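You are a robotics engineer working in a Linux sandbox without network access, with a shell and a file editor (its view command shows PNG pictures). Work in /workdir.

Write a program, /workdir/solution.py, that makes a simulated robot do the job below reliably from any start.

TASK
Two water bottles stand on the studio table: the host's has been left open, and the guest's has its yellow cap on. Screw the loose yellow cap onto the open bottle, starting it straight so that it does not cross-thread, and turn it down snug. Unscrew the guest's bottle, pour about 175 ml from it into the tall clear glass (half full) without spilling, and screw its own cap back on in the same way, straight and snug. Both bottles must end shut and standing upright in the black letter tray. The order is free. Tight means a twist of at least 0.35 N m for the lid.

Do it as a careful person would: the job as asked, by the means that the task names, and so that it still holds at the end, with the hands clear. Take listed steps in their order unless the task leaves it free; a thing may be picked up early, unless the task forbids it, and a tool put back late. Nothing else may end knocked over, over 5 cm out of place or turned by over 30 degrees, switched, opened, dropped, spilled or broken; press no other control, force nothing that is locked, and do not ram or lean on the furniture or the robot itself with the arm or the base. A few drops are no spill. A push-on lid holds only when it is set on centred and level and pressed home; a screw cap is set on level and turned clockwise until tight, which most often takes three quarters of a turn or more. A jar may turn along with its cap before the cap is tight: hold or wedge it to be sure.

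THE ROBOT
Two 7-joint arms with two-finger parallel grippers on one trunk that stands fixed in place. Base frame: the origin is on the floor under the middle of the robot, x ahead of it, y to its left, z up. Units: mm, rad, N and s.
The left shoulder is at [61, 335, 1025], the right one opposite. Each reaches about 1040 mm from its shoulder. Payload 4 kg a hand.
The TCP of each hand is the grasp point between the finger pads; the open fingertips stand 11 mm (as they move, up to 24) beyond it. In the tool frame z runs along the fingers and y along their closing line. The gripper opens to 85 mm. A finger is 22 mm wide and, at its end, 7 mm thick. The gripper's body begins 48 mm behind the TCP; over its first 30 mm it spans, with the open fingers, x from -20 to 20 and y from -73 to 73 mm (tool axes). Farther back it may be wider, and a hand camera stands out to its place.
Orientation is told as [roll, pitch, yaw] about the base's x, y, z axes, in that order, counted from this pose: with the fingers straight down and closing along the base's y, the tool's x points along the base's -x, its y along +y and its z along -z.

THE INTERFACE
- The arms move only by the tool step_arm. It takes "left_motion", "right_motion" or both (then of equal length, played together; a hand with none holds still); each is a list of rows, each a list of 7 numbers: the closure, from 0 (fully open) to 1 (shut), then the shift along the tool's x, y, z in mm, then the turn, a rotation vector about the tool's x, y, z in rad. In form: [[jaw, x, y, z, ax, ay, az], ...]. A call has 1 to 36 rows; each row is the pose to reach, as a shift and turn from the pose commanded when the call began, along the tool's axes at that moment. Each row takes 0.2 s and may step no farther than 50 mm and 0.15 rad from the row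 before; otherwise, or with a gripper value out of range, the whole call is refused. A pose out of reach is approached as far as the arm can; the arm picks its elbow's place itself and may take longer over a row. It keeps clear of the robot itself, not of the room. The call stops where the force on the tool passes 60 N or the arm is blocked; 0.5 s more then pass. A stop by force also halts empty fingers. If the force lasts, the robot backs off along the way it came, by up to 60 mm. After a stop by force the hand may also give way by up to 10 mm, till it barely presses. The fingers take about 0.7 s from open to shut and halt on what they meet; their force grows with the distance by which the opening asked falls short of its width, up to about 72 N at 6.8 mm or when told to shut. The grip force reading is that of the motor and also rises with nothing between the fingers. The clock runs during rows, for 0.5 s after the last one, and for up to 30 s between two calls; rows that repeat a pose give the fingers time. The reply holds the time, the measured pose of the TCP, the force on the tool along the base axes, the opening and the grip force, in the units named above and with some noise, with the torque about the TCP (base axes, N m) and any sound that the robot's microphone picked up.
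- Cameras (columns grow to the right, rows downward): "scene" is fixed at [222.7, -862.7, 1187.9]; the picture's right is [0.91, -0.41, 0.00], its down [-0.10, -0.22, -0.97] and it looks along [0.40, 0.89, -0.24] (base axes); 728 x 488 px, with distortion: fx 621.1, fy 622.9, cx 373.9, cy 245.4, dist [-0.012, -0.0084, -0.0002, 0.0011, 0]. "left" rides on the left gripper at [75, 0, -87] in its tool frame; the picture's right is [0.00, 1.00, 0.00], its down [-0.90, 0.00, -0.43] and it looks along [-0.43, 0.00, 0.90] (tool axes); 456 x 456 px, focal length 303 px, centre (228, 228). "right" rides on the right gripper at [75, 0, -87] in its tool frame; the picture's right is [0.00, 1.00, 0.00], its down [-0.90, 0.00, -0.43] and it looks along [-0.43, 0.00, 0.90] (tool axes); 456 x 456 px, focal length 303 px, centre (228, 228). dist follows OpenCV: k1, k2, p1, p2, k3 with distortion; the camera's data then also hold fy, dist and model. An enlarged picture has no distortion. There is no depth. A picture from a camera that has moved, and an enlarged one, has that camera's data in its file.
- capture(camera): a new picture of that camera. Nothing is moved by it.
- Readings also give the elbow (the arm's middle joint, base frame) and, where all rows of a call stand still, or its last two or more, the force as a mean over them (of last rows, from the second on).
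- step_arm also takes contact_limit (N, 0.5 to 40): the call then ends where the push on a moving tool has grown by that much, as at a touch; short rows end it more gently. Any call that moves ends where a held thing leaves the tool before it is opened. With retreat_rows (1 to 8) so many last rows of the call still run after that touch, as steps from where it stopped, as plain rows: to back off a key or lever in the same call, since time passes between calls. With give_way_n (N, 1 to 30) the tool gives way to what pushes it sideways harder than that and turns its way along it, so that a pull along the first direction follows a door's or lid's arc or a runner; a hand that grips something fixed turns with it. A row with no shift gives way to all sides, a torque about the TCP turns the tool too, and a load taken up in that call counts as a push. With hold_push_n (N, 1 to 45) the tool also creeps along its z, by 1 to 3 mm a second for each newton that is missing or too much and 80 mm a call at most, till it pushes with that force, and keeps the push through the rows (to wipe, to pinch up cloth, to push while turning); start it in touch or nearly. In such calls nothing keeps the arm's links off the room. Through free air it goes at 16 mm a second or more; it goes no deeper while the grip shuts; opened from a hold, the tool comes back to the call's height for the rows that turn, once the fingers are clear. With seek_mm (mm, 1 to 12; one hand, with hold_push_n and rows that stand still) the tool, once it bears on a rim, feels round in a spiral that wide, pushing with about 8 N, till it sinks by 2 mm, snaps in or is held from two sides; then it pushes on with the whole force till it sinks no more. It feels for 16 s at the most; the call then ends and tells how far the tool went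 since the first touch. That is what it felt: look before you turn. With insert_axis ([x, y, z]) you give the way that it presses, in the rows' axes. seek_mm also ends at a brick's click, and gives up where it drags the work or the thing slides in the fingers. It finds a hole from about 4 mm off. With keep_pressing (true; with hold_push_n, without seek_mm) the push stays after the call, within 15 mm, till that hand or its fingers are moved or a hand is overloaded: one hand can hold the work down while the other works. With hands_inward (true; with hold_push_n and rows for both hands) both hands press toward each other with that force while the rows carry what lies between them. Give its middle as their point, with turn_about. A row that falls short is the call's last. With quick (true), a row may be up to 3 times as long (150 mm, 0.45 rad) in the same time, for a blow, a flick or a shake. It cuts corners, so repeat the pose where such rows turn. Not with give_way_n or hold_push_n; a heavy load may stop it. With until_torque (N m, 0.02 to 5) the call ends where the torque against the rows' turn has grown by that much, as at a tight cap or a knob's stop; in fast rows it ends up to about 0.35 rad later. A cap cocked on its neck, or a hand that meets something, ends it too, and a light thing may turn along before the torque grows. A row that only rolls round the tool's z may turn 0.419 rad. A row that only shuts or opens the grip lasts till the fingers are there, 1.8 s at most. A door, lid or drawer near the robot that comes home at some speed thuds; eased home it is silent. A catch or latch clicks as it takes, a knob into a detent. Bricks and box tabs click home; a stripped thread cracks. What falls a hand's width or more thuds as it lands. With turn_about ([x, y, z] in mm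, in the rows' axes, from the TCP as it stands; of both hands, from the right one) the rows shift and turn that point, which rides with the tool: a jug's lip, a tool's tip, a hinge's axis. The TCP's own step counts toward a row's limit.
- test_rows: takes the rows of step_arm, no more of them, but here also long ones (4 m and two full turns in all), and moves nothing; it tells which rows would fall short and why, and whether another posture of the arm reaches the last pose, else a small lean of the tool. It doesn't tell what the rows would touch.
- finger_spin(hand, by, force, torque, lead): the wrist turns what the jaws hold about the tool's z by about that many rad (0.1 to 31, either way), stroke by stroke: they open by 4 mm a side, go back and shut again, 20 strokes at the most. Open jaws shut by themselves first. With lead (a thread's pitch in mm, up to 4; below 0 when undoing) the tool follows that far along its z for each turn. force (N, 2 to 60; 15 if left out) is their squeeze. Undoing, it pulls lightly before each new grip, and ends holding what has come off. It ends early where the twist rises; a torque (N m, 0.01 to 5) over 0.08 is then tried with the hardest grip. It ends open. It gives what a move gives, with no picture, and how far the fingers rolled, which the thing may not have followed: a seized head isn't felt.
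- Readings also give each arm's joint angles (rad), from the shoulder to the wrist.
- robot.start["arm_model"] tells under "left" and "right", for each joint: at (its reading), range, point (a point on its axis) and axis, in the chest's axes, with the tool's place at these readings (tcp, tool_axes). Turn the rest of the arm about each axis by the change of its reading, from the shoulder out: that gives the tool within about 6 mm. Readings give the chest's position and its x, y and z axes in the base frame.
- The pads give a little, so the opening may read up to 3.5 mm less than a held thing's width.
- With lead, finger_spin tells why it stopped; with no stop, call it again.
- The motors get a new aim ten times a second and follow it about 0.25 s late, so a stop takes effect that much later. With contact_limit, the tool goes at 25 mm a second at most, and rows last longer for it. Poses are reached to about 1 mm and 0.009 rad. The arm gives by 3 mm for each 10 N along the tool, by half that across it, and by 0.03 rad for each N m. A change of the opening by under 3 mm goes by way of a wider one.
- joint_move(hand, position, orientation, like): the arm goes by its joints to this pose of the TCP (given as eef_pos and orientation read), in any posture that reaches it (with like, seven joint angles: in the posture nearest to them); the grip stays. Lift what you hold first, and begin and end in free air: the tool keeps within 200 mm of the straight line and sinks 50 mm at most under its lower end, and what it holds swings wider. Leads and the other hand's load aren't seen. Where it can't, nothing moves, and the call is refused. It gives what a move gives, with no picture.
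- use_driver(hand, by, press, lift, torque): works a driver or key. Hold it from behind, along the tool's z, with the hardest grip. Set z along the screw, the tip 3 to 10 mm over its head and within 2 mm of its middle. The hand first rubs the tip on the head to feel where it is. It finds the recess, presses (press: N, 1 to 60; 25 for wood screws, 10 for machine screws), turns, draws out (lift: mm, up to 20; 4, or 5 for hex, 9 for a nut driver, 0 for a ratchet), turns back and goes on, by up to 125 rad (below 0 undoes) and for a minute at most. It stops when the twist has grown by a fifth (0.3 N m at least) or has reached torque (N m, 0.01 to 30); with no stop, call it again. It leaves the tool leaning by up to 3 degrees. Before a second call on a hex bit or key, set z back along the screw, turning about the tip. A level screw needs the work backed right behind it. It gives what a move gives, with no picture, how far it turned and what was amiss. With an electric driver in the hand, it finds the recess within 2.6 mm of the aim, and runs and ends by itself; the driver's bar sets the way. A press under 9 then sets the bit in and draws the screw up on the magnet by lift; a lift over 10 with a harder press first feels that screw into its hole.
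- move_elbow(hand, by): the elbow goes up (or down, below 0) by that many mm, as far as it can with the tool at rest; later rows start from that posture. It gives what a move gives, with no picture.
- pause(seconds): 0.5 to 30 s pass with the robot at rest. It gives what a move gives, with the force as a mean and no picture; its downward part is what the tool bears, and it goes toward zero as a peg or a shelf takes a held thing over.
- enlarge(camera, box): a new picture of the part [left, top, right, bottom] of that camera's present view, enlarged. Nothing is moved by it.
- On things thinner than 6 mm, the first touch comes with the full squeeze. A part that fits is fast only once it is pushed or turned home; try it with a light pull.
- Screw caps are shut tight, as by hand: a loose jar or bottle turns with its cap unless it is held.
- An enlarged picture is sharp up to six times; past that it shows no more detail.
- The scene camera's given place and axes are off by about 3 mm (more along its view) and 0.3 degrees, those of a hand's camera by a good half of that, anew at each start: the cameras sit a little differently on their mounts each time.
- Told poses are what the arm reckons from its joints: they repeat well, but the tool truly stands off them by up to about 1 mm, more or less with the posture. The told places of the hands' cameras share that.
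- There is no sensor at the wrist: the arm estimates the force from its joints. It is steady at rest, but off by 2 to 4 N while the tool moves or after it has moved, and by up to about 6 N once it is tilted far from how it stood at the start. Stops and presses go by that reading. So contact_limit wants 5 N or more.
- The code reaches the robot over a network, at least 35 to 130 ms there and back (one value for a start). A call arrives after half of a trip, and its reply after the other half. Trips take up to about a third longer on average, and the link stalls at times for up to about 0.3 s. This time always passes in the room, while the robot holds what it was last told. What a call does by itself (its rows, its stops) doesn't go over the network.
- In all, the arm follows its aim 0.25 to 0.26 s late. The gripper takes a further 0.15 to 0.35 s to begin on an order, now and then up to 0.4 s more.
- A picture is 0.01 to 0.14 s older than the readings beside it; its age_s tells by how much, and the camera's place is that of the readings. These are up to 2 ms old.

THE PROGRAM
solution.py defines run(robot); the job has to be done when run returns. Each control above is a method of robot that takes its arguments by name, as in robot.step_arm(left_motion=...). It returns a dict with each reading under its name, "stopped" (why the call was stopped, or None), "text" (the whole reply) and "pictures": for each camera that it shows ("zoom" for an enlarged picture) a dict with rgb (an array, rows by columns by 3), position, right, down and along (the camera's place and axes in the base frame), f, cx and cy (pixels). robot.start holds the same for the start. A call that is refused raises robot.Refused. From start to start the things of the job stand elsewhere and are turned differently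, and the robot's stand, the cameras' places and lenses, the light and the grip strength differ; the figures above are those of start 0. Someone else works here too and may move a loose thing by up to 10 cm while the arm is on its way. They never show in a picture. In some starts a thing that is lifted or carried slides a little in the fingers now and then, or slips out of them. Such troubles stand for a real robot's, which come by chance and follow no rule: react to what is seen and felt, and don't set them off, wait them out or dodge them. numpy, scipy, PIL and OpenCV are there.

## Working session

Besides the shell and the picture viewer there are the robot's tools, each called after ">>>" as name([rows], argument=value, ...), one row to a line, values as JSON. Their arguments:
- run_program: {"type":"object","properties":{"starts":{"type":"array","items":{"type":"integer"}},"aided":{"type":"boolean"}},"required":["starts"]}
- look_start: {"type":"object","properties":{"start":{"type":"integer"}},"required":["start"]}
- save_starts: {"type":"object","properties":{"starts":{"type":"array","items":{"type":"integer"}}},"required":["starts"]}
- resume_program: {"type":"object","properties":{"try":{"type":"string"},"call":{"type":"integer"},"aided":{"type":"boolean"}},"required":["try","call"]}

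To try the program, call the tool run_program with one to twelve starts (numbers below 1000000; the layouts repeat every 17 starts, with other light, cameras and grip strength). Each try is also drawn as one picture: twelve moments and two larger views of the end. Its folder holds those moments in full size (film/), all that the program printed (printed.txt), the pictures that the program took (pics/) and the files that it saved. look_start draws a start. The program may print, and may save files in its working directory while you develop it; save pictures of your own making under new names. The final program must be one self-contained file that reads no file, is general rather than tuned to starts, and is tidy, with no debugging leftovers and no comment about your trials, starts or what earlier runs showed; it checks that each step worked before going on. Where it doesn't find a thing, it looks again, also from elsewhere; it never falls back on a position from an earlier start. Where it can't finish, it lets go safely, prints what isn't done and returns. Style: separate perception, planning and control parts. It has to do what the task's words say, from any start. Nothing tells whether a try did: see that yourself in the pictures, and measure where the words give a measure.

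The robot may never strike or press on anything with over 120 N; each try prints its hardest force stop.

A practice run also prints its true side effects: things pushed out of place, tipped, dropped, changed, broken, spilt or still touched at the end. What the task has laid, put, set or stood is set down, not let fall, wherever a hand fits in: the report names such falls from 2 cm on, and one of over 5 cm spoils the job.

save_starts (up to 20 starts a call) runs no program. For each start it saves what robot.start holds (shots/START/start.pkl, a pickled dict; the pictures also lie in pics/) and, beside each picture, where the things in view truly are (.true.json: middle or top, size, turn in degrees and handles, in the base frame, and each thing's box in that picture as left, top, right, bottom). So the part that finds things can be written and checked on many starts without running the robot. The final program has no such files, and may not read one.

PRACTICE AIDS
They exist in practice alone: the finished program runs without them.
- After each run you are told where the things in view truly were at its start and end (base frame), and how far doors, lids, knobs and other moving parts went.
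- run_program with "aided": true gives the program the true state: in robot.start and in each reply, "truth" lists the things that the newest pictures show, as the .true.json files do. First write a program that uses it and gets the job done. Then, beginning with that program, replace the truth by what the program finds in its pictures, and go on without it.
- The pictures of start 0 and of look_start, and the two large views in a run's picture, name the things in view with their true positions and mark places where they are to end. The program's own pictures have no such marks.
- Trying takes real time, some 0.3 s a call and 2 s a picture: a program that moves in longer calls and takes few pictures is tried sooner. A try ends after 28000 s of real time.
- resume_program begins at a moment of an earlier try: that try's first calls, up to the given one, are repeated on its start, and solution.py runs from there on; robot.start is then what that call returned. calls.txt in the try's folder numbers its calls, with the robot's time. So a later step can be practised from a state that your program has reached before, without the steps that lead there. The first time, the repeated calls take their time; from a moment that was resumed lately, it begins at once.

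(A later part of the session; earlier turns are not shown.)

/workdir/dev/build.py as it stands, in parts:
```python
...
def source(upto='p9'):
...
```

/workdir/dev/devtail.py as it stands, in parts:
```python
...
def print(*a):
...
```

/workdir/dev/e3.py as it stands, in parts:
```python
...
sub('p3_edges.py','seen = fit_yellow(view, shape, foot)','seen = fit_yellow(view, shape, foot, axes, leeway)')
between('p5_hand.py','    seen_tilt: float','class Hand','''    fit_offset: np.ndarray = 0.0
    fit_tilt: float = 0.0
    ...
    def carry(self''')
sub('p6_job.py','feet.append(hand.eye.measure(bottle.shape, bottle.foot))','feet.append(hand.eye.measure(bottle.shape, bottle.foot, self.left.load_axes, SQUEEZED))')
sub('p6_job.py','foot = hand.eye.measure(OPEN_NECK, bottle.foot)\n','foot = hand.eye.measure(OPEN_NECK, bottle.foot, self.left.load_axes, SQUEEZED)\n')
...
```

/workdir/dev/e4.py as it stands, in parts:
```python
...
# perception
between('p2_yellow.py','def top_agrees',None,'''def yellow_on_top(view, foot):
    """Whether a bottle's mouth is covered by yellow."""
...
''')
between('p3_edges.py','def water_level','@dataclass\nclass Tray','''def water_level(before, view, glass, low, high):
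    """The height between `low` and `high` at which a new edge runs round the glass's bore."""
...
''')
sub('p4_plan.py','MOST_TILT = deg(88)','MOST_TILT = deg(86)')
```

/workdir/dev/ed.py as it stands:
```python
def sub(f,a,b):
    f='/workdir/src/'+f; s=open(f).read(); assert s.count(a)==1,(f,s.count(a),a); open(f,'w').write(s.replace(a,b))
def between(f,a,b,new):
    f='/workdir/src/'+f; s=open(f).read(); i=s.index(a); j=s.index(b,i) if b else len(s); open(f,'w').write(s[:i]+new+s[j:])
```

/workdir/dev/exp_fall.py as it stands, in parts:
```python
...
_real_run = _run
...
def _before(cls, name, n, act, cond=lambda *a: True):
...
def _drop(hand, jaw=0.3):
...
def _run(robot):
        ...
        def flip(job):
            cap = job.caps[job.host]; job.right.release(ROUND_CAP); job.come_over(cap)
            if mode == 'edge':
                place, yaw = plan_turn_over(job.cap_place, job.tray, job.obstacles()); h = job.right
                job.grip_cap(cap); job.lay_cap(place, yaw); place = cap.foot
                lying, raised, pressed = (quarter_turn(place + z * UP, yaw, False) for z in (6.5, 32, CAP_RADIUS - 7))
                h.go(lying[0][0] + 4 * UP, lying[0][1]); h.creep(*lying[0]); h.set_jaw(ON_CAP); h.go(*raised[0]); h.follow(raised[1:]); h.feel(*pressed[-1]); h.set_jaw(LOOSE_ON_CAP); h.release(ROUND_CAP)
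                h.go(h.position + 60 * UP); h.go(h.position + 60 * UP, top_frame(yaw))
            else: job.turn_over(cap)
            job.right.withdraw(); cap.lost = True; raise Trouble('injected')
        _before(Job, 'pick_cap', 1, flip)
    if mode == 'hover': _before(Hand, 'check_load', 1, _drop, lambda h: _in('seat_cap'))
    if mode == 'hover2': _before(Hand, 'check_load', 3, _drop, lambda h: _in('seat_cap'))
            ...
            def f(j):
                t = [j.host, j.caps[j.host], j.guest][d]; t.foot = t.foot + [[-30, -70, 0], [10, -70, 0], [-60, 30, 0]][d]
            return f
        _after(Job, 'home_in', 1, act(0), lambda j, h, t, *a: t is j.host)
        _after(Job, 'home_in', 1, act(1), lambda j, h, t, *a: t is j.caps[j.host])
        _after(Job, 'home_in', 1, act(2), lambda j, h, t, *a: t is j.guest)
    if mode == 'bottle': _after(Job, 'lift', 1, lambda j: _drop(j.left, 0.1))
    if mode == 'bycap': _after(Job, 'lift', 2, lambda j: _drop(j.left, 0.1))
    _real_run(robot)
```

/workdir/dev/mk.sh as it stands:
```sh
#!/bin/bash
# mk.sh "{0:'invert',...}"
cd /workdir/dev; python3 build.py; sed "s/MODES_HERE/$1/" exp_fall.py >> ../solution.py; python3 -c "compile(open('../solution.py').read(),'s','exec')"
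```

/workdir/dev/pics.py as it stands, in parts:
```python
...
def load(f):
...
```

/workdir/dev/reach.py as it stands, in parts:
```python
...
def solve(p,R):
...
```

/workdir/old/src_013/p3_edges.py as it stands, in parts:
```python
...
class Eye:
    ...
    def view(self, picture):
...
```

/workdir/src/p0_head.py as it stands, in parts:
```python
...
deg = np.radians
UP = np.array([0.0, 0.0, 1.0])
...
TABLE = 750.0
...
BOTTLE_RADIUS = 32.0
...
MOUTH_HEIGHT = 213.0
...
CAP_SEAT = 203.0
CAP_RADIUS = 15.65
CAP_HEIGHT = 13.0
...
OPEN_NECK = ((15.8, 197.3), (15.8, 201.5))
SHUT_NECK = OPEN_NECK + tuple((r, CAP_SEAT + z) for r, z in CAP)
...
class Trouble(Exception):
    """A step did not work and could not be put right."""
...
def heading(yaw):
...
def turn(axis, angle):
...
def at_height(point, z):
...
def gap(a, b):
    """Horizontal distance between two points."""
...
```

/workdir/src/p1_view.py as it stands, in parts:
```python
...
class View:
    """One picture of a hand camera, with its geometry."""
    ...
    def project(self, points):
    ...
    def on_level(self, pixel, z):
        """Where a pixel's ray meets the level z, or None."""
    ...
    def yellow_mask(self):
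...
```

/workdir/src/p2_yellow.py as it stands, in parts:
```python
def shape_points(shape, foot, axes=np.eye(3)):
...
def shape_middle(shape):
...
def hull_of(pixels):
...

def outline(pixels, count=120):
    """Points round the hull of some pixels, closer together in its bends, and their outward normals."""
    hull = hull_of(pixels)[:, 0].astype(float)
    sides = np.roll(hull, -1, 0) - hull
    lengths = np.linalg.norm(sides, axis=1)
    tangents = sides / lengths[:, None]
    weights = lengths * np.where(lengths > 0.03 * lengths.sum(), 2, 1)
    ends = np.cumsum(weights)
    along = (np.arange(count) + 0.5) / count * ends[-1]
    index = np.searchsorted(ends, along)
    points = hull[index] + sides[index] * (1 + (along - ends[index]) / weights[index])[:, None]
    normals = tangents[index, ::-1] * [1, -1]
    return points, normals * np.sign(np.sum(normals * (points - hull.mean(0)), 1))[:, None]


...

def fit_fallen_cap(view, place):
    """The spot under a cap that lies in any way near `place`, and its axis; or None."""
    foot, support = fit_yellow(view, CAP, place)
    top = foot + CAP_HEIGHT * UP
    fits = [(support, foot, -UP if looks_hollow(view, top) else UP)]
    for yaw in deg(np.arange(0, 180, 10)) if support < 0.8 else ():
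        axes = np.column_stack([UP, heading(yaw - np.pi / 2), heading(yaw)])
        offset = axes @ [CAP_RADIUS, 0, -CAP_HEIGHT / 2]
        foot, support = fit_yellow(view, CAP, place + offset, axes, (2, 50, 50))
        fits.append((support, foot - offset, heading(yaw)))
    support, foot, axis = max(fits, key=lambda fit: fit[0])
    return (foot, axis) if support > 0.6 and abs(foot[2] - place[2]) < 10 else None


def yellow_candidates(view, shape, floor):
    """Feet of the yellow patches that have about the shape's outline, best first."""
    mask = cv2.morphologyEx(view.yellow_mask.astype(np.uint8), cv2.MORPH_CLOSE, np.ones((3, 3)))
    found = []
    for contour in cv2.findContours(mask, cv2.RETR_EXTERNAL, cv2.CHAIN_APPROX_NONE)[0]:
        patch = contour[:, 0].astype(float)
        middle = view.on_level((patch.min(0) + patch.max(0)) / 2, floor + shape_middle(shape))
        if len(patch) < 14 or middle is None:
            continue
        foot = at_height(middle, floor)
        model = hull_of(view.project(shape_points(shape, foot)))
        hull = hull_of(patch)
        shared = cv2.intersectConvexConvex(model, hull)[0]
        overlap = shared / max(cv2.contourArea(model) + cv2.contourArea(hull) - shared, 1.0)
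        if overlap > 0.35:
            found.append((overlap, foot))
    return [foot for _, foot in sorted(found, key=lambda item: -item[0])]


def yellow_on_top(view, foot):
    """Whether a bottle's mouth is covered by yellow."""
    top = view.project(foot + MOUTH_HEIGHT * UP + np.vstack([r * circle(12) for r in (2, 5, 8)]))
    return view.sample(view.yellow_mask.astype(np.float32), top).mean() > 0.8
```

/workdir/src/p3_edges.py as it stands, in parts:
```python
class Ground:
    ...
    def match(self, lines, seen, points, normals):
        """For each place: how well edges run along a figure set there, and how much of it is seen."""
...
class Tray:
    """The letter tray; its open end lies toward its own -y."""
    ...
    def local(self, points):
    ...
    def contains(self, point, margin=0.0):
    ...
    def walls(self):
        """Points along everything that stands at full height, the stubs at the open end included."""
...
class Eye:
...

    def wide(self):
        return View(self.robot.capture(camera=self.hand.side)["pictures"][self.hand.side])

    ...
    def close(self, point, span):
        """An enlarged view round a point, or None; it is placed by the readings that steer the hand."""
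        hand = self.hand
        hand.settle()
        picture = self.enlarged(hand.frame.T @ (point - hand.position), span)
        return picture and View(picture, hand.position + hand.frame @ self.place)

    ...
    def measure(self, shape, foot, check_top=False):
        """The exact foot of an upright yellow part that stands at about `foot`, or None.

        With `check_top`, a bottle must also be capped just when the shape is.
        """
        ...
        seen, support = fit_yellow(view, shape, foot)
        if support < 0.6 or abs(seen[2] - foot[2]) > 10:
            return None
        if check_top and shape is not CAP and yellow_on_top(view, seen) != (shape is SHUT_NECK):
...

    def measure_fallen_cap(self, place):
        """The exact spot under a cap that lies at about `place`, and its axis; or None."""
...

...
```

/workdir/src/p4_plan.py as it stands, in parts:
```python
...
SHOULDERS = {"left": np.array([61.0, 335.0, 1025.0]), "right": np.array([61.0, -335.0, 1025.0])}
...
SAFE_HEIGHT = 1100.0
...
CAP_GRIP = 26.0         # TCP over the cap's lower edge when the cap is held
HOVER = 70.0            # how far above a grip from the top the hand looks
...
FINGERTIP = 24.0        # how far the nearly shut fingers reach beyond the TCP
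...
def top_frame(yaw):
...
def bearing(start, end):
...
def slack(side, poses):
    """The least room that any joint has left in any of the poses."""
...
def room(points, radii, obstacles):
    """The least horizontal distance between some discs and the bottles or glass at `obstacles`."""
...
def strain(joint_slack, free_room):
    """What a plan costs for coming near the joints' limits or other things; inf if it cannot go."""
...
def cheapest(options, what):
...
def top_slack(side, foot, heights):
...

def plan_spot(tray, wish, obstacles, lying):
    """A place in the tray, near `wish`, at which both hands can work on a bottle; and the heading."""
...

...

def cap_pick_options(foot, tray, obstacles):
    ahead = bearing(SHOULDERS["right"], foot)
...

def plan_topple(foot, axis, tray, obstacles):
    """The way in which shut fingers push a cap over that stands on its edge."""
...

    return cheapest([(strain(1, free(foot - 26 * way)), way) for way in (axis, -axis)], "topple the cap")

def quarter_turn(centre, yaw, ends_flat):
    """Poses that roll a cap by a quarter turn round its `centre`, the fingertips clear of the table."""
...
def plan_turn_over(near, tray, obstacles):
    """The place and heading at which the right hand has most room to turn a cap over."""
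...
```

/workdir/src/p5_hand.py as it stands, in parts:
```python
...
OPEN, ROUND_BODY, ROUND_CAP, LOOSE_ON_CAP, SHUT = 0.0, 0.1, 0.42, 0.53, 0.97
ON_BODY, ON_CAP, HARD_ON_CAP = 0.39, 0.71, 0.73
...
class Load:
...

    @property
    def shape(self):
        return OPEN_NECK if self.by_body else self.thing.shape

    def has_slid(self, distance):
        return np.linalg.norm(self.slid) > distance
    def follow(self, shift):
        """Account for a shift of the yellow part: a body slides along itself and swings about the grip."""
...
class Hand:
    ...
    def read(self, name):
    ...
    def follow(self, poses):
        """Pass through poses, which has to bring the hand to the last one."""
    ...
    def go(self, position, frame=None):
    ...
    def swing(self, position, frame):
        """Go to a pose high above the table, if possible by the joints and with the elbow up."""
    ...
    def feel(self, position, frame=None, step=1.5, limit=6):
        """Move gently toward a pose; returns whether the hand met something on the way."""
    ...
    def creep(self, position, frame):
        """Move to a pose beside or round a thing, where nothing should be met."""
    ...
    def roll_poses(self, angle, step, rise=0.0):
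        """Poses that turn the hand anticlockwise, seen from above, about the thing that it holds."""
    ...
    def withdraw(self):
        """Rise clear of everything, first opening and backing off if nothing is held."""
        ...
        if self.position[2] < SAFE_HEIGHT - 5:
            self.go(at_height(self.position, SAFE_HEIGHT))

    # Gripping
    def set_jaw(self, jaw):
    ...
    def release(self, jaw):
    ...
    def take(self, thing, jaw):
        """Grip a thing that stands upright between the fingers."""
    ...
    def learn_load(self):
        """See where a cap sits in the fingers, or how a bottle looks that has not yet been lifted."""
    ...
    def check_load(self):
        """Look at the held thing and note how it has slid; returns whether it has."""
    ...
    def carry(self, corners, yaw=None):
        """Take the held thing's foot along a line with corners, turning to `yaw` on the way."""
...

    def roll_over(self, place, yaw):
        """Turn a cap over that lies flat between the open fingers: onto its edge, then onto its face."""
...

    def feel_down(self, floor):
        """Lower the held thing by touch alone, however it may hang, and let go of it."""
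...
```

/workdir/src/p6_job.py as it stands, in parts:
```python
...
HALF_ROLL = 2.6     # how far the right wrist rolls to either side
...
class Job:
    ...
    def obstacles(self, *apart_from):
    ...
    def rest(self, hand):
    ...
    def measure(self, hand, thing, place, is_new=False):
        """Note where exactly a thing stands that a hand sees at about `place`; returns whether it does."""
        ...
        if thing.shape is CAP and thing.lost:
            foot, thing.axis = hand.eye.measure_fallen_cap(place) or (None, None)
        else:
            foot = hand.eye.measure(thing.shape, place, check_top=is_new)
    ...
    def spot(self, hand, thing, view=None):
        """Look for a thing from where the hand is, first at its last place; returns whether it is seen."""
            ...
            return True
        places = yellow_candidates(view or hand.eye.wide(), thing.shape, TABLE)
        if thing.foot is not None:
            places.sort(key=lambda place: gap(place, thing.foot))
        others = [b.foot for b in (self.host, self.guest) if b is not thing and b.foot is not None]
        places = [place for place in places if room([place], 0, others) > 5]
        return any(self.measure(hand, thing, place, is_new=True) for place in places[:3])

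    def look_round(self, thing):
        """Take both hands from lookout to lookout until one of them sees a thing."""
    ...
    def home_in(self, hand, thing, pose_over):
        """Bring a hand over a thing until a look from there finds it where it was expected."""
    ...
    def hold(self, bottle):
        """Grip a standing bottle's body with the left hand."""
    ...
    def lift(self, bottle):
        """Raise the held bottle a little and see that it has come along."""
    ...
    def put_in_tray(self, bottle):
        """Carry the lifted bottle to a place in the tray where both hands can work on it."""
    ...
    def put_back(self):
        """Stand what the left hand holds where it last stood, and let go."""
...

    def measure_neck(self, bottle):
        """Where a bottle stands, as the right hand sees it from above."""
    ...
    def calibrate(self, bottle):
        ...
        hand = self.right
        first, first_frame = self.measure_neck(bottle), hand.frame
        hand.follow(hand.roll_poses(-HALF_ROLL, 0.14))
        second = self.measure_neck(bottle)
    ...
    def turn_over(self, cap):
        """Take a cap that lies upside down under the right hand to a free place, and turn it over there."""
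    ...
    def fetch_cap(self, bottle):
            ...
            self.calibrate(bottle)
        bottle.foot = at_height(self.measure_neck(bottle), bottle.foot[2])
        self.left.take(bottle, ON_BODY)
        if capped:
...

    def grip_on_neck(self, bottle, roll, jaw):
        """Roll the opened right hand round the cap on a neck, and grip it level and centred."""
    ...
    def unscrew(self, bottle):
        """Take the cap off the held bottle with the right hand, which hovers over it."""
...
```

```bash
cd /workdir/dev; cat > lg.sh <<'E'
#!/bin/bash
# lg.sh run from to [q]: compact log between call numbers
awk -v a=$2 -v b=$3 '/^[0-9]+ /{n=$1} n>=a&&n<=b' /workdir/runs/$1/log.txt | grep -v '^ *File\|^    [a-z~]\|^ *[~^]\| enlarge$\| capture$' | awk '/fit_yellow/{k++; if(k>2) next} !/fit_yellow/{if(k>2) print "      ..." k " fits"; k=0} {print}' | sed -E 's/^([0-9]+) [^ ]*\/([^ \/]+\/[^ \/]+) /\1 \2 /; s/step_arm //; s/stopped in row ([0-9]+) \([a-z]+ hand\): /r\1 /; s/^      /   /; s/the force on the tool changed.*/touch/; s/pause pause/pause/' | { [ -n "$4" ] && cat || sed -E 's/ q\[[^]]*\]//'; } | cut -c1-150
E
for s in 15 16; do n=$(awk '/INJECT/{print last; exit} /^[0-9]+ /{last=$1}' ../runs/017_start$s/log.txt); ./lg.sh 017_start$s $((n-1)) $((n+7)); echo; done;  n=$(awk '/slid by 34.6/{print last; exit} /^[0-9]+ /{last=$1}' ../runs/017_start2/log.txt); ./lg.sh 017_start2 $((n-4)) $((n+32)) | grep -v "fit_y\|cheapest\|glass_c\|settle"
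```

```text
34 lift/carry L p[635.7 -325.6 899.1] F[3 0 -5] Mz-0.75 w58.4 g35 t66/125
   TRUE water bottle [637.0, -326.0, 890.0] tilt 0 yaw -6.0
   fit_yellow 2 [-114.2 3.0 23.1] d[-0.1 -0.0 -0.2] sup 0.95
>>> INJECT after lift
36 w/_drop L p[635.9 -325.7 899.6] F[2 -0 0] Mz-0.34 w77.2 g0 t68/151
   TRUE water bottle [637.0, -329.0, 856.0] tilt 0 yaw -4.0
37 w/_drop pause L p[635.8 -325.7 899.6] F[2 -1 -1] Mz-0.33 w77.2 g0 R p[319.6 -299.9 1289.5] F[-1 -2 2] Mz0.14 w85.1 g0 t70/161
38 w/_drop L p[635.4 -326.3 900.1] F[2 -1 -1] Mz-0.40 w56.4 g28 t72/168
   TRUE water bottle [638.0, -329.0, 857.0] tilt 0 yaw -4.0
   cheapest work on the bottle in the tray: (array([ 620., -150.,  754.]), np.float64(-0.6981317007977318))
   cheapest carry the bottle: [array([ 636.22, -327.1 ,  785.  ]), array([ 586.22, -207.1 ,  785.  ]), array([ 620., -150.,  785.])]
39 carry_over/carry L p[595.0 -229.1 902.6] F[3 0 1] Mz-0.31 w51.5 g1 t75/179 STOP r10 the held thing left the tool; the commanded pose is now the mea
   TRUE water bottle [606.0, -244.0, 853.0] tilt 33 yaw 5.0
>>> Trouble: the host's bottle slipped out of the left hand.
40 release/set_jaw L p[594.3 -230.4 901.2] F[2 -0 -1] Mz-0.24 w85.1 g0 t76/183
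   TRUE water bottle [604.0, -244.0, 853.0] tilt 34 yaw 5.0
41 withdraw/go L p[540.6 -177.6 901.7] F[1 -0 -1] Mz-0.34 w85.1 g0 t78/186
   TRUE water bottle [558.0, -199.0, 850.0] tilt 38 yaw 5.0
   TRUE letter tray [569.0, -46.0, 782.0] tilt 0 yaw 0.0
42 withdraw/go L p[540.7 -177.6 1098.4] F[1 -1 1] Mz-0.17 w85.1 g0 t81/204
   TRUE water bottle [529.0, -160.0, 787.0] tilt 96 yaw 40.0

120 lift/carry L p[532.4 217.8 1011.6] F[-2 1 -5] Mz-0.18 w31.2 g51 t212/472
   TRUE water bottle [534.0, 217.0, 892.0] tilt 0 yaw -2.0
   TRUE lid [534.0, 217.0, 995.0] tilt 0 yaw -2.0
   fit_yellow 5 [-0.5 -0.3 228.1] d[0.0 0.0 0.0] sup 0.62
>>> INJECT after lift
122 w/_drop L p[532.9 217.8 1011.4] F[-0 2 0] Mz-0.12 w76.8 g0 t214/477 EXTRA {'heard': 'thud'}
   TRUE water bottle [517.0, -100.0, 860.0] tilt 0 yaw 130.0
   TRUE letter tray [470.0, -2.0, 782.0] tilt 0 yaw 0.0
   TRUE water bottle [387.0, 404.0, 782.0] tilt 90 yaw 104.0
   TRUE tall glass [389.0, 470.0, 825.0] tilt 0 yaw 96.0
   TRUE lid [517.0, -100.0, 964.0] tilt 0 yaw 165.0
   TRUE lid [287.0, 377.0, 782.0] tilt 90 yaw 104.0
123 w/_drop pause L p[532.9 217.8 1011.4] F[0 2 1] Mz-0.13 w76.8 g0 R p[319.6 -300.1 1289.8] F[-0 -1 0] Mz-0.05 w40.4 g0 t216/480
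   TRUE water bottle [395.0, 375.0, 782.0] tilt 90 yaw -75.0
   TRUE tall glass [386.0, 482.0, 825.0] tilt 0 yaw 92.0
   TRUE lid [295.0, 349.0, 782.0] tilt 90 yaw -75.0
124 w/_drop L p[532.9 217.8 1011.4] F[-0 2 0] Mz-0.11 w23.1 g0 t218/483
>>> Trouble: the guest's bottle slipped out of the left hand.
125 release/set_jaw L p[532.9 217.8 1011.3] F[-0 2 1] Mz-0.10 w40.4 g0 t219/484
126 withdraw/go L p[532.7 217.6 1100.0] F[-1 0 0] Mz-0.13 w40.4 g0 t221/486
   locate_tray [467.5 0.0 750.0] 0.0
128 swing/try_swing joint_move L p[329.7 520.3 1229.9] F[2 3 1] Mz-0.36 w40.4 g0 t227/495

364 take/pause L p[493.0 46.1 869.3] F[0 3 -0] Mz0.00 w63.2 g64 R p[493.3 47.5 1100.3] F[-0 1 -2] Mz0.05 w31.3 g63 t943/1426
   TRUE water bottle [493.0, 48.0, 861.0] tilt 0 yaw -130.0
366 swing/try_swing joint_move R p[587.3 -165.1 1099.6] F[-1 4 -1] Mz-0.10 w31.3 g62 t950/1445
   TRUE lid [589.0, -147.0, 1093.0] tilt 71 yaw 34.0
367 lift/carry L p[492.6 44.7 900.9] F[2 1 -2] Mz-0.52 w62.4 g34 t951/1465
   TRUE water bottle [494.0, 38.0, 863.0] tilt 8 yaw -132.0
   TRUE water bottle [493.0, 38.0, 863.0] tilt 8 yaw -132.0
   ...5 fits
>>> The guest's bottle has slid by 34.6 mm.
>>> Trouble: the guest's bottle is sliding out of the left hand.
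369 swing/try_swing joint_move R p[320.3 -300.0 1289.8] F[-0 2 -1] Mz0.01 w31.3 g62 t955/1499
   TRUE water bottle [493.0, 39.0, 863.0] tilt 8 yaw -132.0
   TRUE lid [327.0, -291.0, 1275.0] tilt 37 yaw 28.0
370 feel_down/feel L p[492.2 45.3 900.9] F[1 1 -4] Mz-0.44 w62.4 g59 t956/1502 STOP r3 touch
371 feel_down/feel L p[492.5 45.2 900.9] F[1 2 -3] Mz-0.41 w62.4 g59 t958/1507 STOP r4 touch
372 release/set_jaw L p[492.5 45.2 901.0] F[2 2 -0] Mz-0.52 w85.3 g0 t959/1511
   TRUE water bottle [489.0, 25.0, 860.0] tilt 0 yaw -135.0
373 withdraw/go L p[473.1 117.9 901.0] F[-0 1 -2] Mz-0.10 w85.3 g0 t960/1514
374 withdraw/go L p[474.2 118.4 1100.4] F[1 0 -3] Mz-0.36 w85.3 g0 t962/1520
   locate_tray [520.0 2.5 750.0] 0.0
376 swing/try_swing joint_move L p[553.1 398.9 1119.5] F[2 -0 -1] Mz-0.01 w85.3 g0 t972/1539
379 swing/try_swing joint_move REFUSED it found no way there; nothing moved {'hand': 'left', 'position': [473.86513470683667, 119.19896210367108, 1100
380 swing/try_swing joint_move L p[513.1 258.8 1139.8] F[2 1 1] Mz0.00 w85.3 g0 t976/1548
381 swing/try_swing joint_move L p[473.5 119.1 1100.1] F[-0 -0 -2] Mz0.03 w85.3 g0 t984/1565
>>> The guest's bottle is 26 mm from where it was.
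384 swing/try_swing joint_move L p[466.6 93.4 1099.7] F[1 3 -1] Mz-0.28 w85.3 g0 t986/1572
387 hold/go L p[467.8 93.2 894.6] F[1 2 -2] Mz-0.31 w85.3 g0 t990/1580
390 creep/feel L p[487.5 22.1 868.3] F[2 2 -1] Mz-0.38 w85.3 g0 t995/1592
391 take/set_jaw L p[487.8 22.0 868.5] F[2 1 -2] Mz-0.33 w63.2 g64 t997/1595
   TRUE water bottle [488.0, 25.0, 861.0] tilt 0 yaw -135.0
392 take/pause L p[487.7 22.0 868.5] F[2 1 -1] Mz-0.39 w63.2 g64 R p[320.2 -300.1 1289.8] F[-0 2 -1] Mz-0.06 w31.3 g62 t998/1598
394 release/set_jaw L p[487.6 22.0 868.5] F[2 1 -2] Mz-0.43 w76.7 g0 t999/1604
   TRUE water bottle [488.0, 25.0, 860.0] tilt 0 yaw -135.0
395 regrip/pause L p[487.7 22.0 868.5] F[1 2 -1] Mz-0.38 w76.7 g0 R p[320.2 -300.1 1289.8] F[-1 2 -1] Mz0.00 w31.3 g62 t1001/1606
397 creep/feel L p[486.8 21.9 869.3] F[1 1 -1] Mz-0.30 w76.7 g0 t1002/1610
398 take/set_jaw L p[487.1 22.0 869.7] F[2 1 -1] Mz-0.24 w63.2 g64 t1003/1612
   TRUE water bottle [487.0, 24.0, 861.0] tilt 0 yaw -136.0
399 take/pause L p[487.0 22.0 869.7] F[2 1 -0] Mz-0.25 w63.2 g63 R p[320.2 -300.1 1289.8] F[-0 2 -1] Mz-0.06 w31.3 g63 t1004/1614
```

```bash
cd /workdir/dev; python3 - <<'E'
import re,glob,collections
n=0;bycap=0
for f in sorted(glob.glob('../runs/01[3457]_start*/log.txt')):
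    who=[];out=[];inj=False;mode=''
    txt=open(f).read(); n+=1; bycap+='hold_by_cap' in txt
    for l in txt.splitlines():
        m=re.match(r'(\d+) (\S+) (\w+)',l)
        if m:
            if m.group(3) in('step_arm','joint_move'): who.append('/'.join(m.group(2).split('/')[-3:]))
            if 'hold_by_cap' in l: mode='CAP'
            if 'close_on' in l: mode='BODY'
        if 'INJECT' in l: inj=True
        m=re.match(r">>> (?:Trouble: t|T)he (\w+)'s (\w+) (has slid by ([\d.]+)|slipped)",l)
        if m and (m.group(4) is None or float(m.group(4))>2.5):
            if m.group(4) is None and inj: inj=False; continue
            out.append(f"{m.group(1)[0]}{m.group(2)}{'-'+mode if m.group(2)=='bottle' else ''} {m.group(4) or 'OUT'} @{who[-1].split('/',1)[-1]}")
    if out: print(f.split('/')[2],'; '.join(out[:6]))
print(n,bycap)
E
```

```text
013_start2 gbottle-CAP 4.2 @lift/carry
013_start3 gcap 7.2 @unscrew/go; gcap 15.6 @seat_cap/go; gcap 4.4 @swing/try_swing; gcap 5.9 @swing/try_swing; gcap 13.7 @swing/try_swing; gcap 11.0 @swing/try_swing
013_start4 hbottle-BODY 36.6 @lift/carry; hbottle-BODY OUT @put_back/carry; hcap 4.4 @swing/try_swing; gcap 9.3 @unscrew/go; gcap 3.6 @swing/try_swing; gcap 11.9 @swing/try_swing
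013_start5 gcap 9.2 @unscrew/go; gbottle-BODY 6.7 @pour/tilt; gbottle-BODY 6.6 @swing/try_swing; gcap 28.8 @swing/try_swing; gcap 32.3 @seat_cap/go; gcap 80.0 @swing/try_swing
013_start6 gcap 7.9 @unscrew/go; gcap 7.9 @swing/try_swing
014_start13 gbottle-BODY 4.1 @fill_glass/tilt; gbottle-BODY 4.6 @fill_glass/tilt; gbottle-BODY 3.3 @swing/try_swing
014_start3 hcap OUT @withdraw/go
014_start5 hcap 4.3 @release/set_jaw; gbottle-BODY 6.7 @fill_glass/tilt; gcap 7.1 @release/set_jaw
014_start7 hcap 6.5 @release/set_jaw; gcap 5.5 @release/set_jaw
014_start8 gbottle-BODY 27.0 @lift/carry; gbottle-BODY 3.4 @fill_glass/tilt
015_start111 gbottle-BODY 3.8 @swing/try_swing
015_start112 hcap 4.2 @release/set_jaw; gbottle-BODY 4.7 @set_down/carry; gcap 8.3 @release/set_jaw
015_start113 gbottle-BODY 3.5 @fill_glass/tilt
015_start117 hbottle-BODY 4.1 @set_down/carry; hcap 4.2 @release/set_jaw
015_start119 gcap 8.0 @release/set_jaw
015_start120 gbottle-BODY 7.8 @fill_glass/tilt; gbottle-BODY 8.3 @fill_glass/tilt; gbottle-BODY 7.7 @fill_glass/tilt; gbottle-BODY 7.0 @swing/try_swing
015_start121 gbottle-BODY 3.7 @swing/try_swing; gcap 3.5 @release/set_jaw
017_start0 gbottle-BODY 11.5 @set_down/carry
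017_start12 hcap 4.3 @release/set_jaw
017_start14 gbottle-BODY 30.3 @lift/carry; gbottle-BODY 6.1 @fly/carry; gbottle-BODY 3.7 @fill_glass/tilt; gcap 4.8 @release/set_jaw
017_start2 gbottle-BODY 34.6 @lift/carry
017_start9 hbottle-BODY 6.6 @lift/carry; gbottle-BODY 8.0 @fill_glass/tilt
35 35
```

```bash
cd /workdir/dev; awk '/INJECT/{p=1} p&&/TRUE lid/' ../runs/017_start10/log.txt | sort | uniq -c | sort -rn | head -5; n=$(awk '/INJECT/{print last; exit} /^[0-9]+ /{last=$1}' ../runs/017_start10/log.txt); ./lg.sh 017_start10 $n $((n+4)); python3 rp.py 4 400 017_start10:261,265 017_start1:186,202
```

```text
      1       TRUE lid [602.0, -179.0, 771.0] tilt 117 yaw -27.0
      1       TRUE lid [602.0, -179.0, 771.0] tilt 116 yaw -27.0
      1       TRUE lid [602.0, -179.0, 771.0] tilt 115 yaw -27.0
      1       TRUE lid [602.0, -179.0, 771.0] tilt 114 yaw -27.0
      1       TRUE lid [602.0, -178.0, 771.0] tilt 115 yaw -32.0
191 w/tilt L p[486.1 332.7 916.5] F[-4 -3 -3] Mz0.70 w63.2 g51 t341/934
   TRUE water bottle [477.0, 332.0, 915.0] tilt 77 yaw -42.0
>>> INJECT after tilt
192 w/_drop R p[589.9 -188.5 1099.7] F[-2 -1 2] Mz-0.04 w60.1 g0 t343/960 EXTRA {'heard': 'thud'}
   TRUE lid [602.0, -178.0, 771.0] tilt 114 yaw -33.0
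193 w/_drop pause L p[486.1 332.7 916.5] F[-4 -3 -3] Mz0.73 w63.2 g52 R p[589.9 -188.5 1099.8] F[-2 -1 3] Mz-0.05 w60.1 g0 t345/995
194 w/_drop R p[589.9 -188.4 1099.7] F[-2 -1 3] Mz-0.11 w23.1 g0 t347/1041
195 tilt/go L p[486.4 333.8 916.8] F[-4 -3 -3] Mz0.58 w63.2 g51 t348/1061
   TRUE water bottle [477.0, 333.0, 915.0] tilt 78 yaw -42.0
```

View /tmp/m.png

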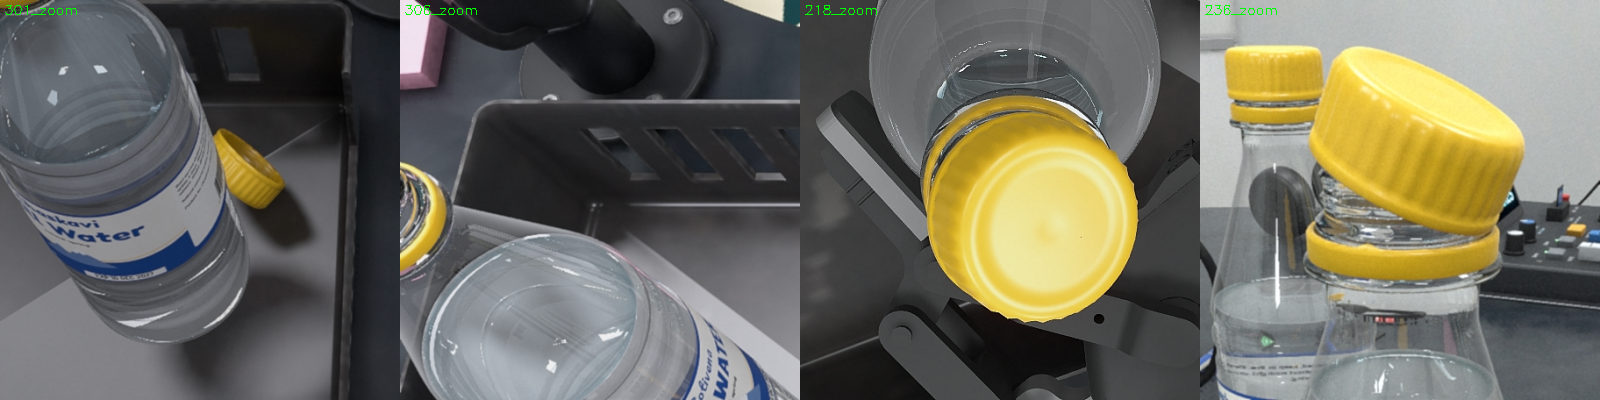

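```bash
cd /workdir/dev; cp -r ../src ../old/src_017; python3 - <<'E'
from ed import *
# perception
sub('p2_yellow.py','''def fit_fallen_cap(view, place):''','''def fit_fallen_cap(view, place, least_support):''')
sub('p2_yellow.py','''if support > 0.6 and abs(foot[2] - place[2]) < 10 else None''','''if support > least_support and abs(foot[2] - place[2]) < 10 else None''')
between('p2_yellow.py','def yellow_candidates','def yellow_on_top','''def yellow_candidates(view, shape, bottles):
    """Feet of the yellow patches that have about the shape's outline and are no neck of `bottles`."""
    mask = cv2.morphologyEx(view.yellow_mask.astype(np.uint8), cv2.MORPH_CLOSE, np.ones((3, 3)))
    necks = [hull_of(view.project(shape_points(SHUT_NECK, foot))) for foot in bottles]
    found = []
    for contour in cv2.findContours(mask, cv2.RETR_EXTERNAL, cv2.CHAIN_APPROX_NONE)[0]:
        patch, hull = contour[:, 0].astype(float), hull_of(contour)
        middle = view.on_level((patch.min(0) + patch.max(0)) / 2, TABLE + shape_middle(shape))
        if len(patch) < 14 or middle is None or any(shared_area(neck, hull) > 0 for neck in necks):
            continue
        foot = at_height(middle, TABLE)
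        model = hull_of(view.project(shape_points(shape, foot)))
        shared = shared_area(model, hull)
        overlap = shared / max(cv2.contourArea(model) + cv2.contourArea(hull) - shared, 1.0)
        if overlap > 0.35:
            found.append((overlap, foot))
    return [foot for _, foot in sorted(found, key=lambda item: -item[0])]


''')
sub('p2_yellow.py','''def outline(pixels''','''def shared_area(hull, other):
    return cv2.intersectConvexConvex(hull, other)[0]


def outline(pixels''')
sub('p3_edges.py','''    def wide(self):''','''    @property
    def position(self):
        return self.hand.position + self.hand.frame @ self.place

    def wide(self):''')
sub('p3_edges.py','View(picture, hand.position + hand.frame @ self.place)','View(picture, self.position)')
sub('p3_edges.py','''        if support < 0.6 or abs(seen[2] - foot[2]) > 10:
''','''        if support < 0.6 or abs(seen[2] - foot[2]) > (20 if shape is OPEN_NECK else 10):
''')
sub('p3_edges.py','''    def measure_fallen_cap(self, place):''','''    def measure_fallen_cap(self, place, least_support):''')
sub('p3_edges.py','fit_fallen_cap(view, place)','fit_fallen_cap(view, place, least_support)')
# planning
between('p4_plan.py','def cap_pick_options','def plan_topple','''def cap_pick_options(side, foot, tray, obstacles):
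    ahead = bearing(SHOULDERS[side], foot)
    body = np.array([[0, 0, 0], [75, 0, 0], [-30, 0, 0], [0, 40, 0], [0, -40, 0]])
    fingers = np.array([[0, y, 0] for y in (-36, -18, 0, 18, 36)])
    for yaw in ahead + deg(np.arange(-150, 151, 15)):
        frame = turn(UP, yaw).T
        free = min(room(foot + body @ frame, np.array([46, 32, 32, 25, 25]), obstacles),
                   room(foot + fingers @ frame, 12 - BOTTLE_RADIUS, tray.walls()))
        yield strain(np.inf, free + 6) + 0.2 * abs(yaw - ahead), yaw


def plan_cap_pick(side, foot, tray, obstacles):
    """The heading at which a hand has most room round a cap that lies at `foot`."""
    return cheapest(cap_pick_options(side, foot, tray, obstacles), "reach the cap")


def plan_handover(tray, obstacles):
    """A place in the tray at which the left hand can lay a cap for the right, and its heading there."""
    options = []
    for x, y in product(range(-75, 76, 25), range(-125, 126, 25)):
        place = tray.place(x, y)
        joints = min(top_slack(side, place, [SAFE_HEIGHT]) for side in SHOULDERS)
        cost, yaw = min(cap_pick_options("left", place, tray, obstacles))
        options.append((cost + strain(joints, np.inf), (place, yaw)))
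    return cheapest(options, "pass the cap to the right hand")


''')
sub('p4_plan.py','strain(1, free(foot - 26 * way))','strain(np.inf, free(foot - 26 * way))')
# job
sub('p6_job.py','''            foot, thing.axis = hand.eye.measure_fallen_cap(place) or (None, None)
''','''            least_support = 0.4 if self.tray.contains(place) else 0.7   # the tray holds no other yellow
            foot, thing.axis = hand.eye.measure_fallen_cap(place, least_support) or (None, None)
''')
between('p6_job.py','        places = yellow_candidates(view or','        return any(self.measure(hand, thing, place, is_new','''        others = [b.foot for b in (self.host, self.guest) if b is not thing and b.foot is not None]
        places = yellow_candidates(view or hand.eye.wide(), thing.shape, others)
        if thing.foot is not None:
            places.sort(key=lambda place: gap(place, thing.foot))
''')
between('p6_job.py','    def measure_neck(self','    def grip_on_neck','''    def sight_neck(self, bottle):
        """Where a bottle's foot seems to be when the right hand looks at its neck from above."""
        foot = self.right.eye.measure(bottle.shape, bottle.foot)
        if foot is None:
            raise Trouble(f"the neck of the {bottle.name} cannot be made out")
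        return foot

    def measure_neck(self, bottle):
        """Note where a bottle stands; a neck that has been squeezed looks farther off than it is."""
        foot, floor = self.sight_neck(bottle), bottle.foot[2]
        sight = foot + shape_middle(bottle.shape) * UP - self.right.eye.position
        bottle.foot = at_height(foot + sight * max(floor - foot[2], 0) / sight[2], floor)

    def calibrate(self, bottle):
        """Find where the right camera truly sits, from two looks at a neck with the wrist rolled."""
        hand = self.right
        first, first_frame = self.sight_neck(bottle), hand.frame
        hand.follow(hand.roll_poses(-HALF_ROLL, 0.14))
        second = self.sight_neck(bottle)
        error = np.linalg.solve((first_frame - hand.frame)[:2, :2], (first - second)[:2])
        if np.linalg.norm(error) > 6:
            raise Trouble(f"two looks at the {bottle.name} do not agree")
        hand.eye.place -= [*error, bottle.foot[2] - (first[2] + second[2]) / 2]
        self.calibrated = True

    def come_over(self, hand, cap):
        """Bring an open hand close above a lying cap and measure the cap from there."""
        def above(foot):
            yaw = plan_cap_pick(hand.side, foot, self.tray, self.obstacles())
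            return at_height(foot, SAFE_HEIGHT), top_frame(yaw)

        hand.release(ROUND_CAP)
        self.home_in(hand, cap, above)
        hand.go(cap.foot + (CAP_GRIP + 45) * UP, top_frame(hand.yaw))
        if not self.measure(hand, cap, cap.foot):
            raise Trouble(f"the {cap.name} is not under the {hand.side} hand")

    def put_cap_aside(self):
        """Lay a cap that the right hand still holds where the loose cap lay."""
        hand, place = self.right, self.cap_place
        if hand.load:
            hand.lay_cap(place, plan_cap_pick(hand.side, place, self.tray, self.obstacles()))
            hand.withdraw()

    def make_room(self, hand, cap):
        """Move the bottle away that keeps a hand from a fallen cap, if one does."""
        bottle = min((self.host, self.guest), key=lambda bottle: gap(bottle.foot, cap.foot))
        cost, _ = min(cap_pick_options(hand.side, cap.foot, self.tray, self.obstacles()))
        if cost == np.inf and gap(bottle.foot, cap.foot) < 115:
            self.hold(bottle)
            self.lift(bottle)
            self.put_in_tray(bottle)
            self.put_back()
            self.rest(self.left)

    def retrieve(self, cap):
        """Find a cap that has fallen and get it to lie upright, with the right hand close above it."""
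        self.put_back()
        for _ in range(5):
            self.rest(self.left)
            self.rest(self.right)
            if not self.spot(self.right, cap):
                self.look_round(cap)
            hand = self.right if top_slack("right", cap.foot, [SAFE_HEIGHT]) > 0.05 else self.left
            self.make_room(hand, cap)
            self.come_over(hand, cap)
            if abs(cap.axis[2]) < 0.5:
                hand.topple(cap, plan_topple(cap.foot, cap.axis, self.tray, self.obstacles()))
            elif hand is self.left:
                hand.move_cap(cap, *plan_handover(self.tray, self.obstacles()))
            elif cap.axis[2] < 0:
                hand.move_cap(cap, *plan_turn_over(self.cap_place, self.tray, self.obstacles()))
                hand.roll_over(cap.foot)
            else:
                return
            cap.lost = True
        raise Trouble(f"the {cap.name} will not lie upright")

    def pick_cap(self, cap):
        """Pick a lying cap up with the right hand."""
        hand = self.right
        if cap.lost:
            self.retrieve(cap)
        else:
            self.come_over(hand, cap)
            self.cap_place = cap.foot
        hand.grip_cap(cap)
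        hand.learn_load()
        hand.go(hand.position + 15 * UP)
        hand.check_load()
        if hand.load.has_slid(4):
            hand.feel_down(cap.foot[2])
            raise Trouble(f"the {cap.name} was sliding out of the right hand")
        hand.withdraw()

    def fetch_cap(self, bottle):
        """Get the held bottle's cap into the right hand, from its neck or from where it lies."""
        hand = self.right
        yaw = bearing(SHOULDERS["right"], bottle.foot) - HALF_ROLL * self.calibrated
        hand.release(ROUND_CAP)
        hand.swing(bottle.foot + (CAP_SEAT + CAP_GRIP + HOVER) * UP, top_frame(yaw))
        self.left.release(ROUND_BODY)
        capped = yellow_on_top(hand.eye.close(bottle.foot + MOUTH_HEIGHT * UP, 64), bottle.foot)
        askew = capped and bottle not in self.snug
        if not self.calibrated:
            self.calibrate(bottle)
        if not askew:
            self.measure_neck(bottle)
        self.left.take(bottle, ON_BODY)
        if capped:
            self.unscrew(bottle)
        if askew:
            self.put_cap_aside()
        if not hand.load:
            hand.withdraw()
            self.pick_cap(self.caps[bottle])

''')
sub('p6_job.py','''        bottle.foot = at_height(self.measure_neck(bottle), bottle.foot[2])
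        hand.check_load()''','''        self.measure_neck(bottle)
        hand.check_load()''')
between('p5_hand.py','    def roll_over(self','    def feel_down','')
s=open('/workdir/src/p5_hand.py').read()
s+='''
    # Loose caps

    def grip_cap(self, cap):
        """Grip a cap that lies flat close under the open fingers."""
        self.creep(cap.foot + CAP_GRIP * UP, top_frame(self.yaw))
        self.take(cap, ON_CAP)

    def lay_cap(self, place, yaw):
        """Lay the held cap down; the fingers stay round it."""
        self.withdraw()
        self.swing(at_height(place, SAFE_HEIGHT), top_frame(yaw))
        self.carry([place + 25 * UP])
        self.feel_down(place[2])

    def move_cap(self, cap, place, yaw):
        self.grip_cap(cap)
        cap.lost = True
        self.lay_cap(place, yaw)

    def topple(self, cap, way):
        """Push a cap over that stands on its edge close under the fingers."""
        height = (FINGERTIP + CAP_RADIUS + 7) * UP
        self.set_jaw(SHUT)
        self.go(cap.foot - 26 * way + height + 20 * UP)
        self.creep(cap.foot - 26 * way + height, self.frame)
        self.feel(cap.foot + 3 * way + height, step=2)
        self.go(self.position + 30 * UP)
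        cap.foot = cap.foot + 20 * way

    def roll_over(self, place):
        """Turn a cap over that lies flat between the open fingers: onto its edge, then onto its face."""
        yaw = self.yaw
        for start, end in ((CAP_HEIGHT / 2, CAP_RADIUS), (CAP_RADIUS, CAP_HEIGHT / 2)):
            lying, raised, pressed = (quarter_turn(place + height * UP, yaw, end < start)
                                      for height in (start, 32, end - 7))
            self.go(lying[0][0] + 4 * UP, lying[0][1])
            self.creep(*lying[0])
            self.set_jaw(ON_CAP)
            self.go(*raised[0])
            self.follow(raised[1:])
            if not self.feel(*pressed[-1]):
                raise Trouble("the cap did not come down on the table")
            self.set_jaw(LOOSE_ON_CAP)
            self.follow(quarter_turn(place + (end + 5) * UP, yaw, end < start)[:5:-1])
'''
open('/workdir/src/p5_hand.py','w').write(s)
sub('p6_job.py','''                return
            cap.lost = True
''','''                return
''')
E
python3 build.py; grep -n "turn_over\|lay_cap\|grip_cap\|yellow_candidates" ../src/* t_*.py exp_fall.py | cut -c1-140
python3 - <<'E'
import build,numpy as np
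exec(build.source('p4'))
for p in [(400,-270),(400,-370),(330,-330),(500,-270),(600,-370),(576,102),(520,50),(600,0),(640,-50),(450,150)]:
    print(p,[round(top_slack(s,np.array([*p,750.]),[SAFE_HEIGHT]),2) for s in('right','left')],end='; ')
for tc in [(470,0),(570,0),(570,-50),(520,-100)]:
    tray=Tray(np.array([*tc,TABLE],float),0.0)
    for obs in ([tray.place(50,-100)],[tray.place(50,-100),tray.place(-50,50)],[tray.place(50,-100),tray.place(0,50)]):
        p,y=plan_handover(tray,obs); print(tc,tray.local(p),round(np.degrees(y)),round(top_slack('right',p,[SAFE_HEIGHT]),2),round(min(cap_pick_options('right',p,tray,obs))[0],2))
E
```

```text
1868 lines
../src/p2_yellow.py:155:def yellow_candidates(view, shape, bottles):
../src/p4_plan.py:213:def plan_turn_over(near, tray, obstacles):
../src/p5_hand.py:302:    def grip_cap(self, cap):
../src/p5_hand.py:307:    def lay_cap(self, place, yaw):
../src/p5_hand.py:315:        self.grip_cap(cap)
../src/p5_hand.py:317:        self.lay_cap(place, yaw)
../src/p6_job.py:59:        places = yellow_candidates(view or hand.eye.wide(), thing.shape, others)
../src/p6_job.py:297:            hand.lay_cap(place, plan_cap_pick(hand.side, place, self.tray, self.obstacles()))
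../src/p6_job.py:327:                hand.move_cap(cap, *plan_turn_over(self.cap_place, self.tray, self.obstacles()))
../src/p6_job.py:341:        hand.grip_cap(cap)
t_turn.py:7:    p,yaw=plan_turn_over(place,tray,obs)
t_yellow.py:9:            v=View(d[tag]); c=yellow_candidates(v,shape,750)
exp_fall.py:34:                place, yaw = plan_turn_over(job.cap_place, job.tray, job.obstacles()); h = job.right
exp_fall.py:35:                job.grip_cap(cap); job.lay_cap(place, yaw); place = cap.foot
exp_fall.py:39:            else: job.turn_over(cap)
(400, -270) [np.float64(0.58), np.float64(-0.2)]; (400, -370) [np.float64(0.58), np.float64(-0.2)]; (330, -330) [np.float64(0.58), np.float64(-0.2)]; (500, -270) [np.float64(0.52), np.float64(-0.2)]; (600, -370) [np.float64(0.37), np.float64(-0.2)]; (576, 102) [np.float64(-0.2), np.float64(0.31)]; (520, 50) [np.float64(0.19), np.float64(0.37)]; (600, 0) [np.float64(-0.2), np.float64(-0.2)]; (640, -50) [np.float64(-0.2), np.float64(-0.2)]; (450, 150) [np.float64(0.01), np.float64(0.53)]; (470, 0) [ 0. 50.] -20 0.32 0.0
(470, 0) [-75. -75.] -171 0.54 1.27
(470, 0) [-75. -50.] -184 0.52 1.1
(570, 0) [-50.  25.] -4 0.25 0.13
(570, 0) [-75. -75.] -178 0.44 1.37
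(570, 0) [-75. -50.] -177 0.41 1.12
(570, -50) [-50.  50.] -6 0.3 0.12
(570, -50) [-75. -50.] -150 0.46 2.17
(570, -50) [-75. -25.] -178 0.44 1.89
(520, -100) [-25.  75.] -40 0.39 0.06
(520, -100) [ 50. 100.] -18 0.14 1.27
(520, -100) [-75. -25.] -185 0.53 1.83
```

```bash
cd /workdir/dev; python3 - <<'E'
from ed import *
sub('p4_plan.py','''def plan_spot(''','''def overhead(side, point, frame):
    """A pose at the safe height over a point; the hand leans outward if its reach asks for that."""
    axis = heading(bearing(SHOULDERS[side], point) - np.pi / 2)
    poses = [(at_height(point, SAFE_HEIGHT), turn(axis, lean) @ frame) for lean in deg([0, 10, 20, 30])]
    return next((pose for pose in poses if slack(side, [pose]) > 0.02), poses[0])


def plan_spot(''')
sub('p6_job.py','''        def above(foot):
            yaw = plan_cap_pick(hand.side, foot, self.tray, self.obstacles())
            return at_height(foot, SAFE_HEIGHT), top_frame(yaw)

        hand.release(ROUND_CAP)
        self.home_in(hand, cap, above)
        hand.go(cap.foot + (CAP_GRIP + 45) * UP, top_frame(hand.yaw))
''','''        hand.release(ROUND_CAP)
        self.home_in(hand, cap, lambda foot: overhead(
            hand.side, foot, top_frame(plan_cap_pick(hand.side, foot, self.tray, self.obstacles()))))
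        hand.go(cap.foot + (CAP_GRIP + 45) * UP, top_frame(hand.yaw))
''')
sub('p6_job.py','''top_slack("right", cap.foot, [SAFE_HEIGHT]) > 0.05''','''top_slack("right", cap.foot, [TABLE + 100]) > 0.1''')
sub('p5_hand.py','''            self.go(at_height(self.position, SAFE_HEIGHT))
''','''            straight = at_height(self.position, SAFE_HEIGHT), self.frame
            self.go(*(straight if self.sideways else overhead(self.side, *straight)))
''')
s=open('exp_fall.py').read()
s=s.replace("job.right.release(ROUND_CAP); job.come_over(cap)","job.come_over(job.right, cap)")
s=s.replace("job.grip_cap(cap); job.lay_cap(place, yaw)","h.move_cap(cap, place, yaw)")
s=s.replace("else: job.turn_over(cap)","else: job.right.move_cap(cap, *plan_turn_over(job.cap_place, job.tray, job.obstacles())); job.right.roll_over(cap.foot)")
s=s.replace("    _real_run(robot)","""    if mode in ('far', 'farleft'):
        def put(job):
            h = job.right; p = job.tray.place(60, 20) if mode == 'far' else job.tray.place(0, 40)
            f = top_frame(bearing(SHOULDERS['right'], p) - 1.2); h.swing(*overhead('right', p, f))
            if mode == 'far': h.go(p + 60 * UP, f)
            else: h.go(p + [0, 0, 110], f); h.go(job.tray.place(60, 125) + 75 * UP, turn(heading(bearing(SHOULDERS['right'], p) - np.pi / 2), 0.5) @ f)
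            _drop(h)
        _before(Job, 'seat_cap', 1, put)
    if mode == 'swing':
        def act(j): h = j.right; h.go((h.position + at_height(j.host.foot, SAFE_HEIGHT)) / 2); _drop(h)
        _before(Job, 'seat_cap', 1, act)
    _real_run(robot)""")
open('exp_fall.py','w').write(s)
E
./mk.sh "{0:'invert',2:'edge',1:'offhigh',10:'watch',11:'beside',9:'far',15:'farleft',12:'high',13:'swing',6:'hover2',16:'offhigh',14:'watch'}"
```

```text
1873 lines
```

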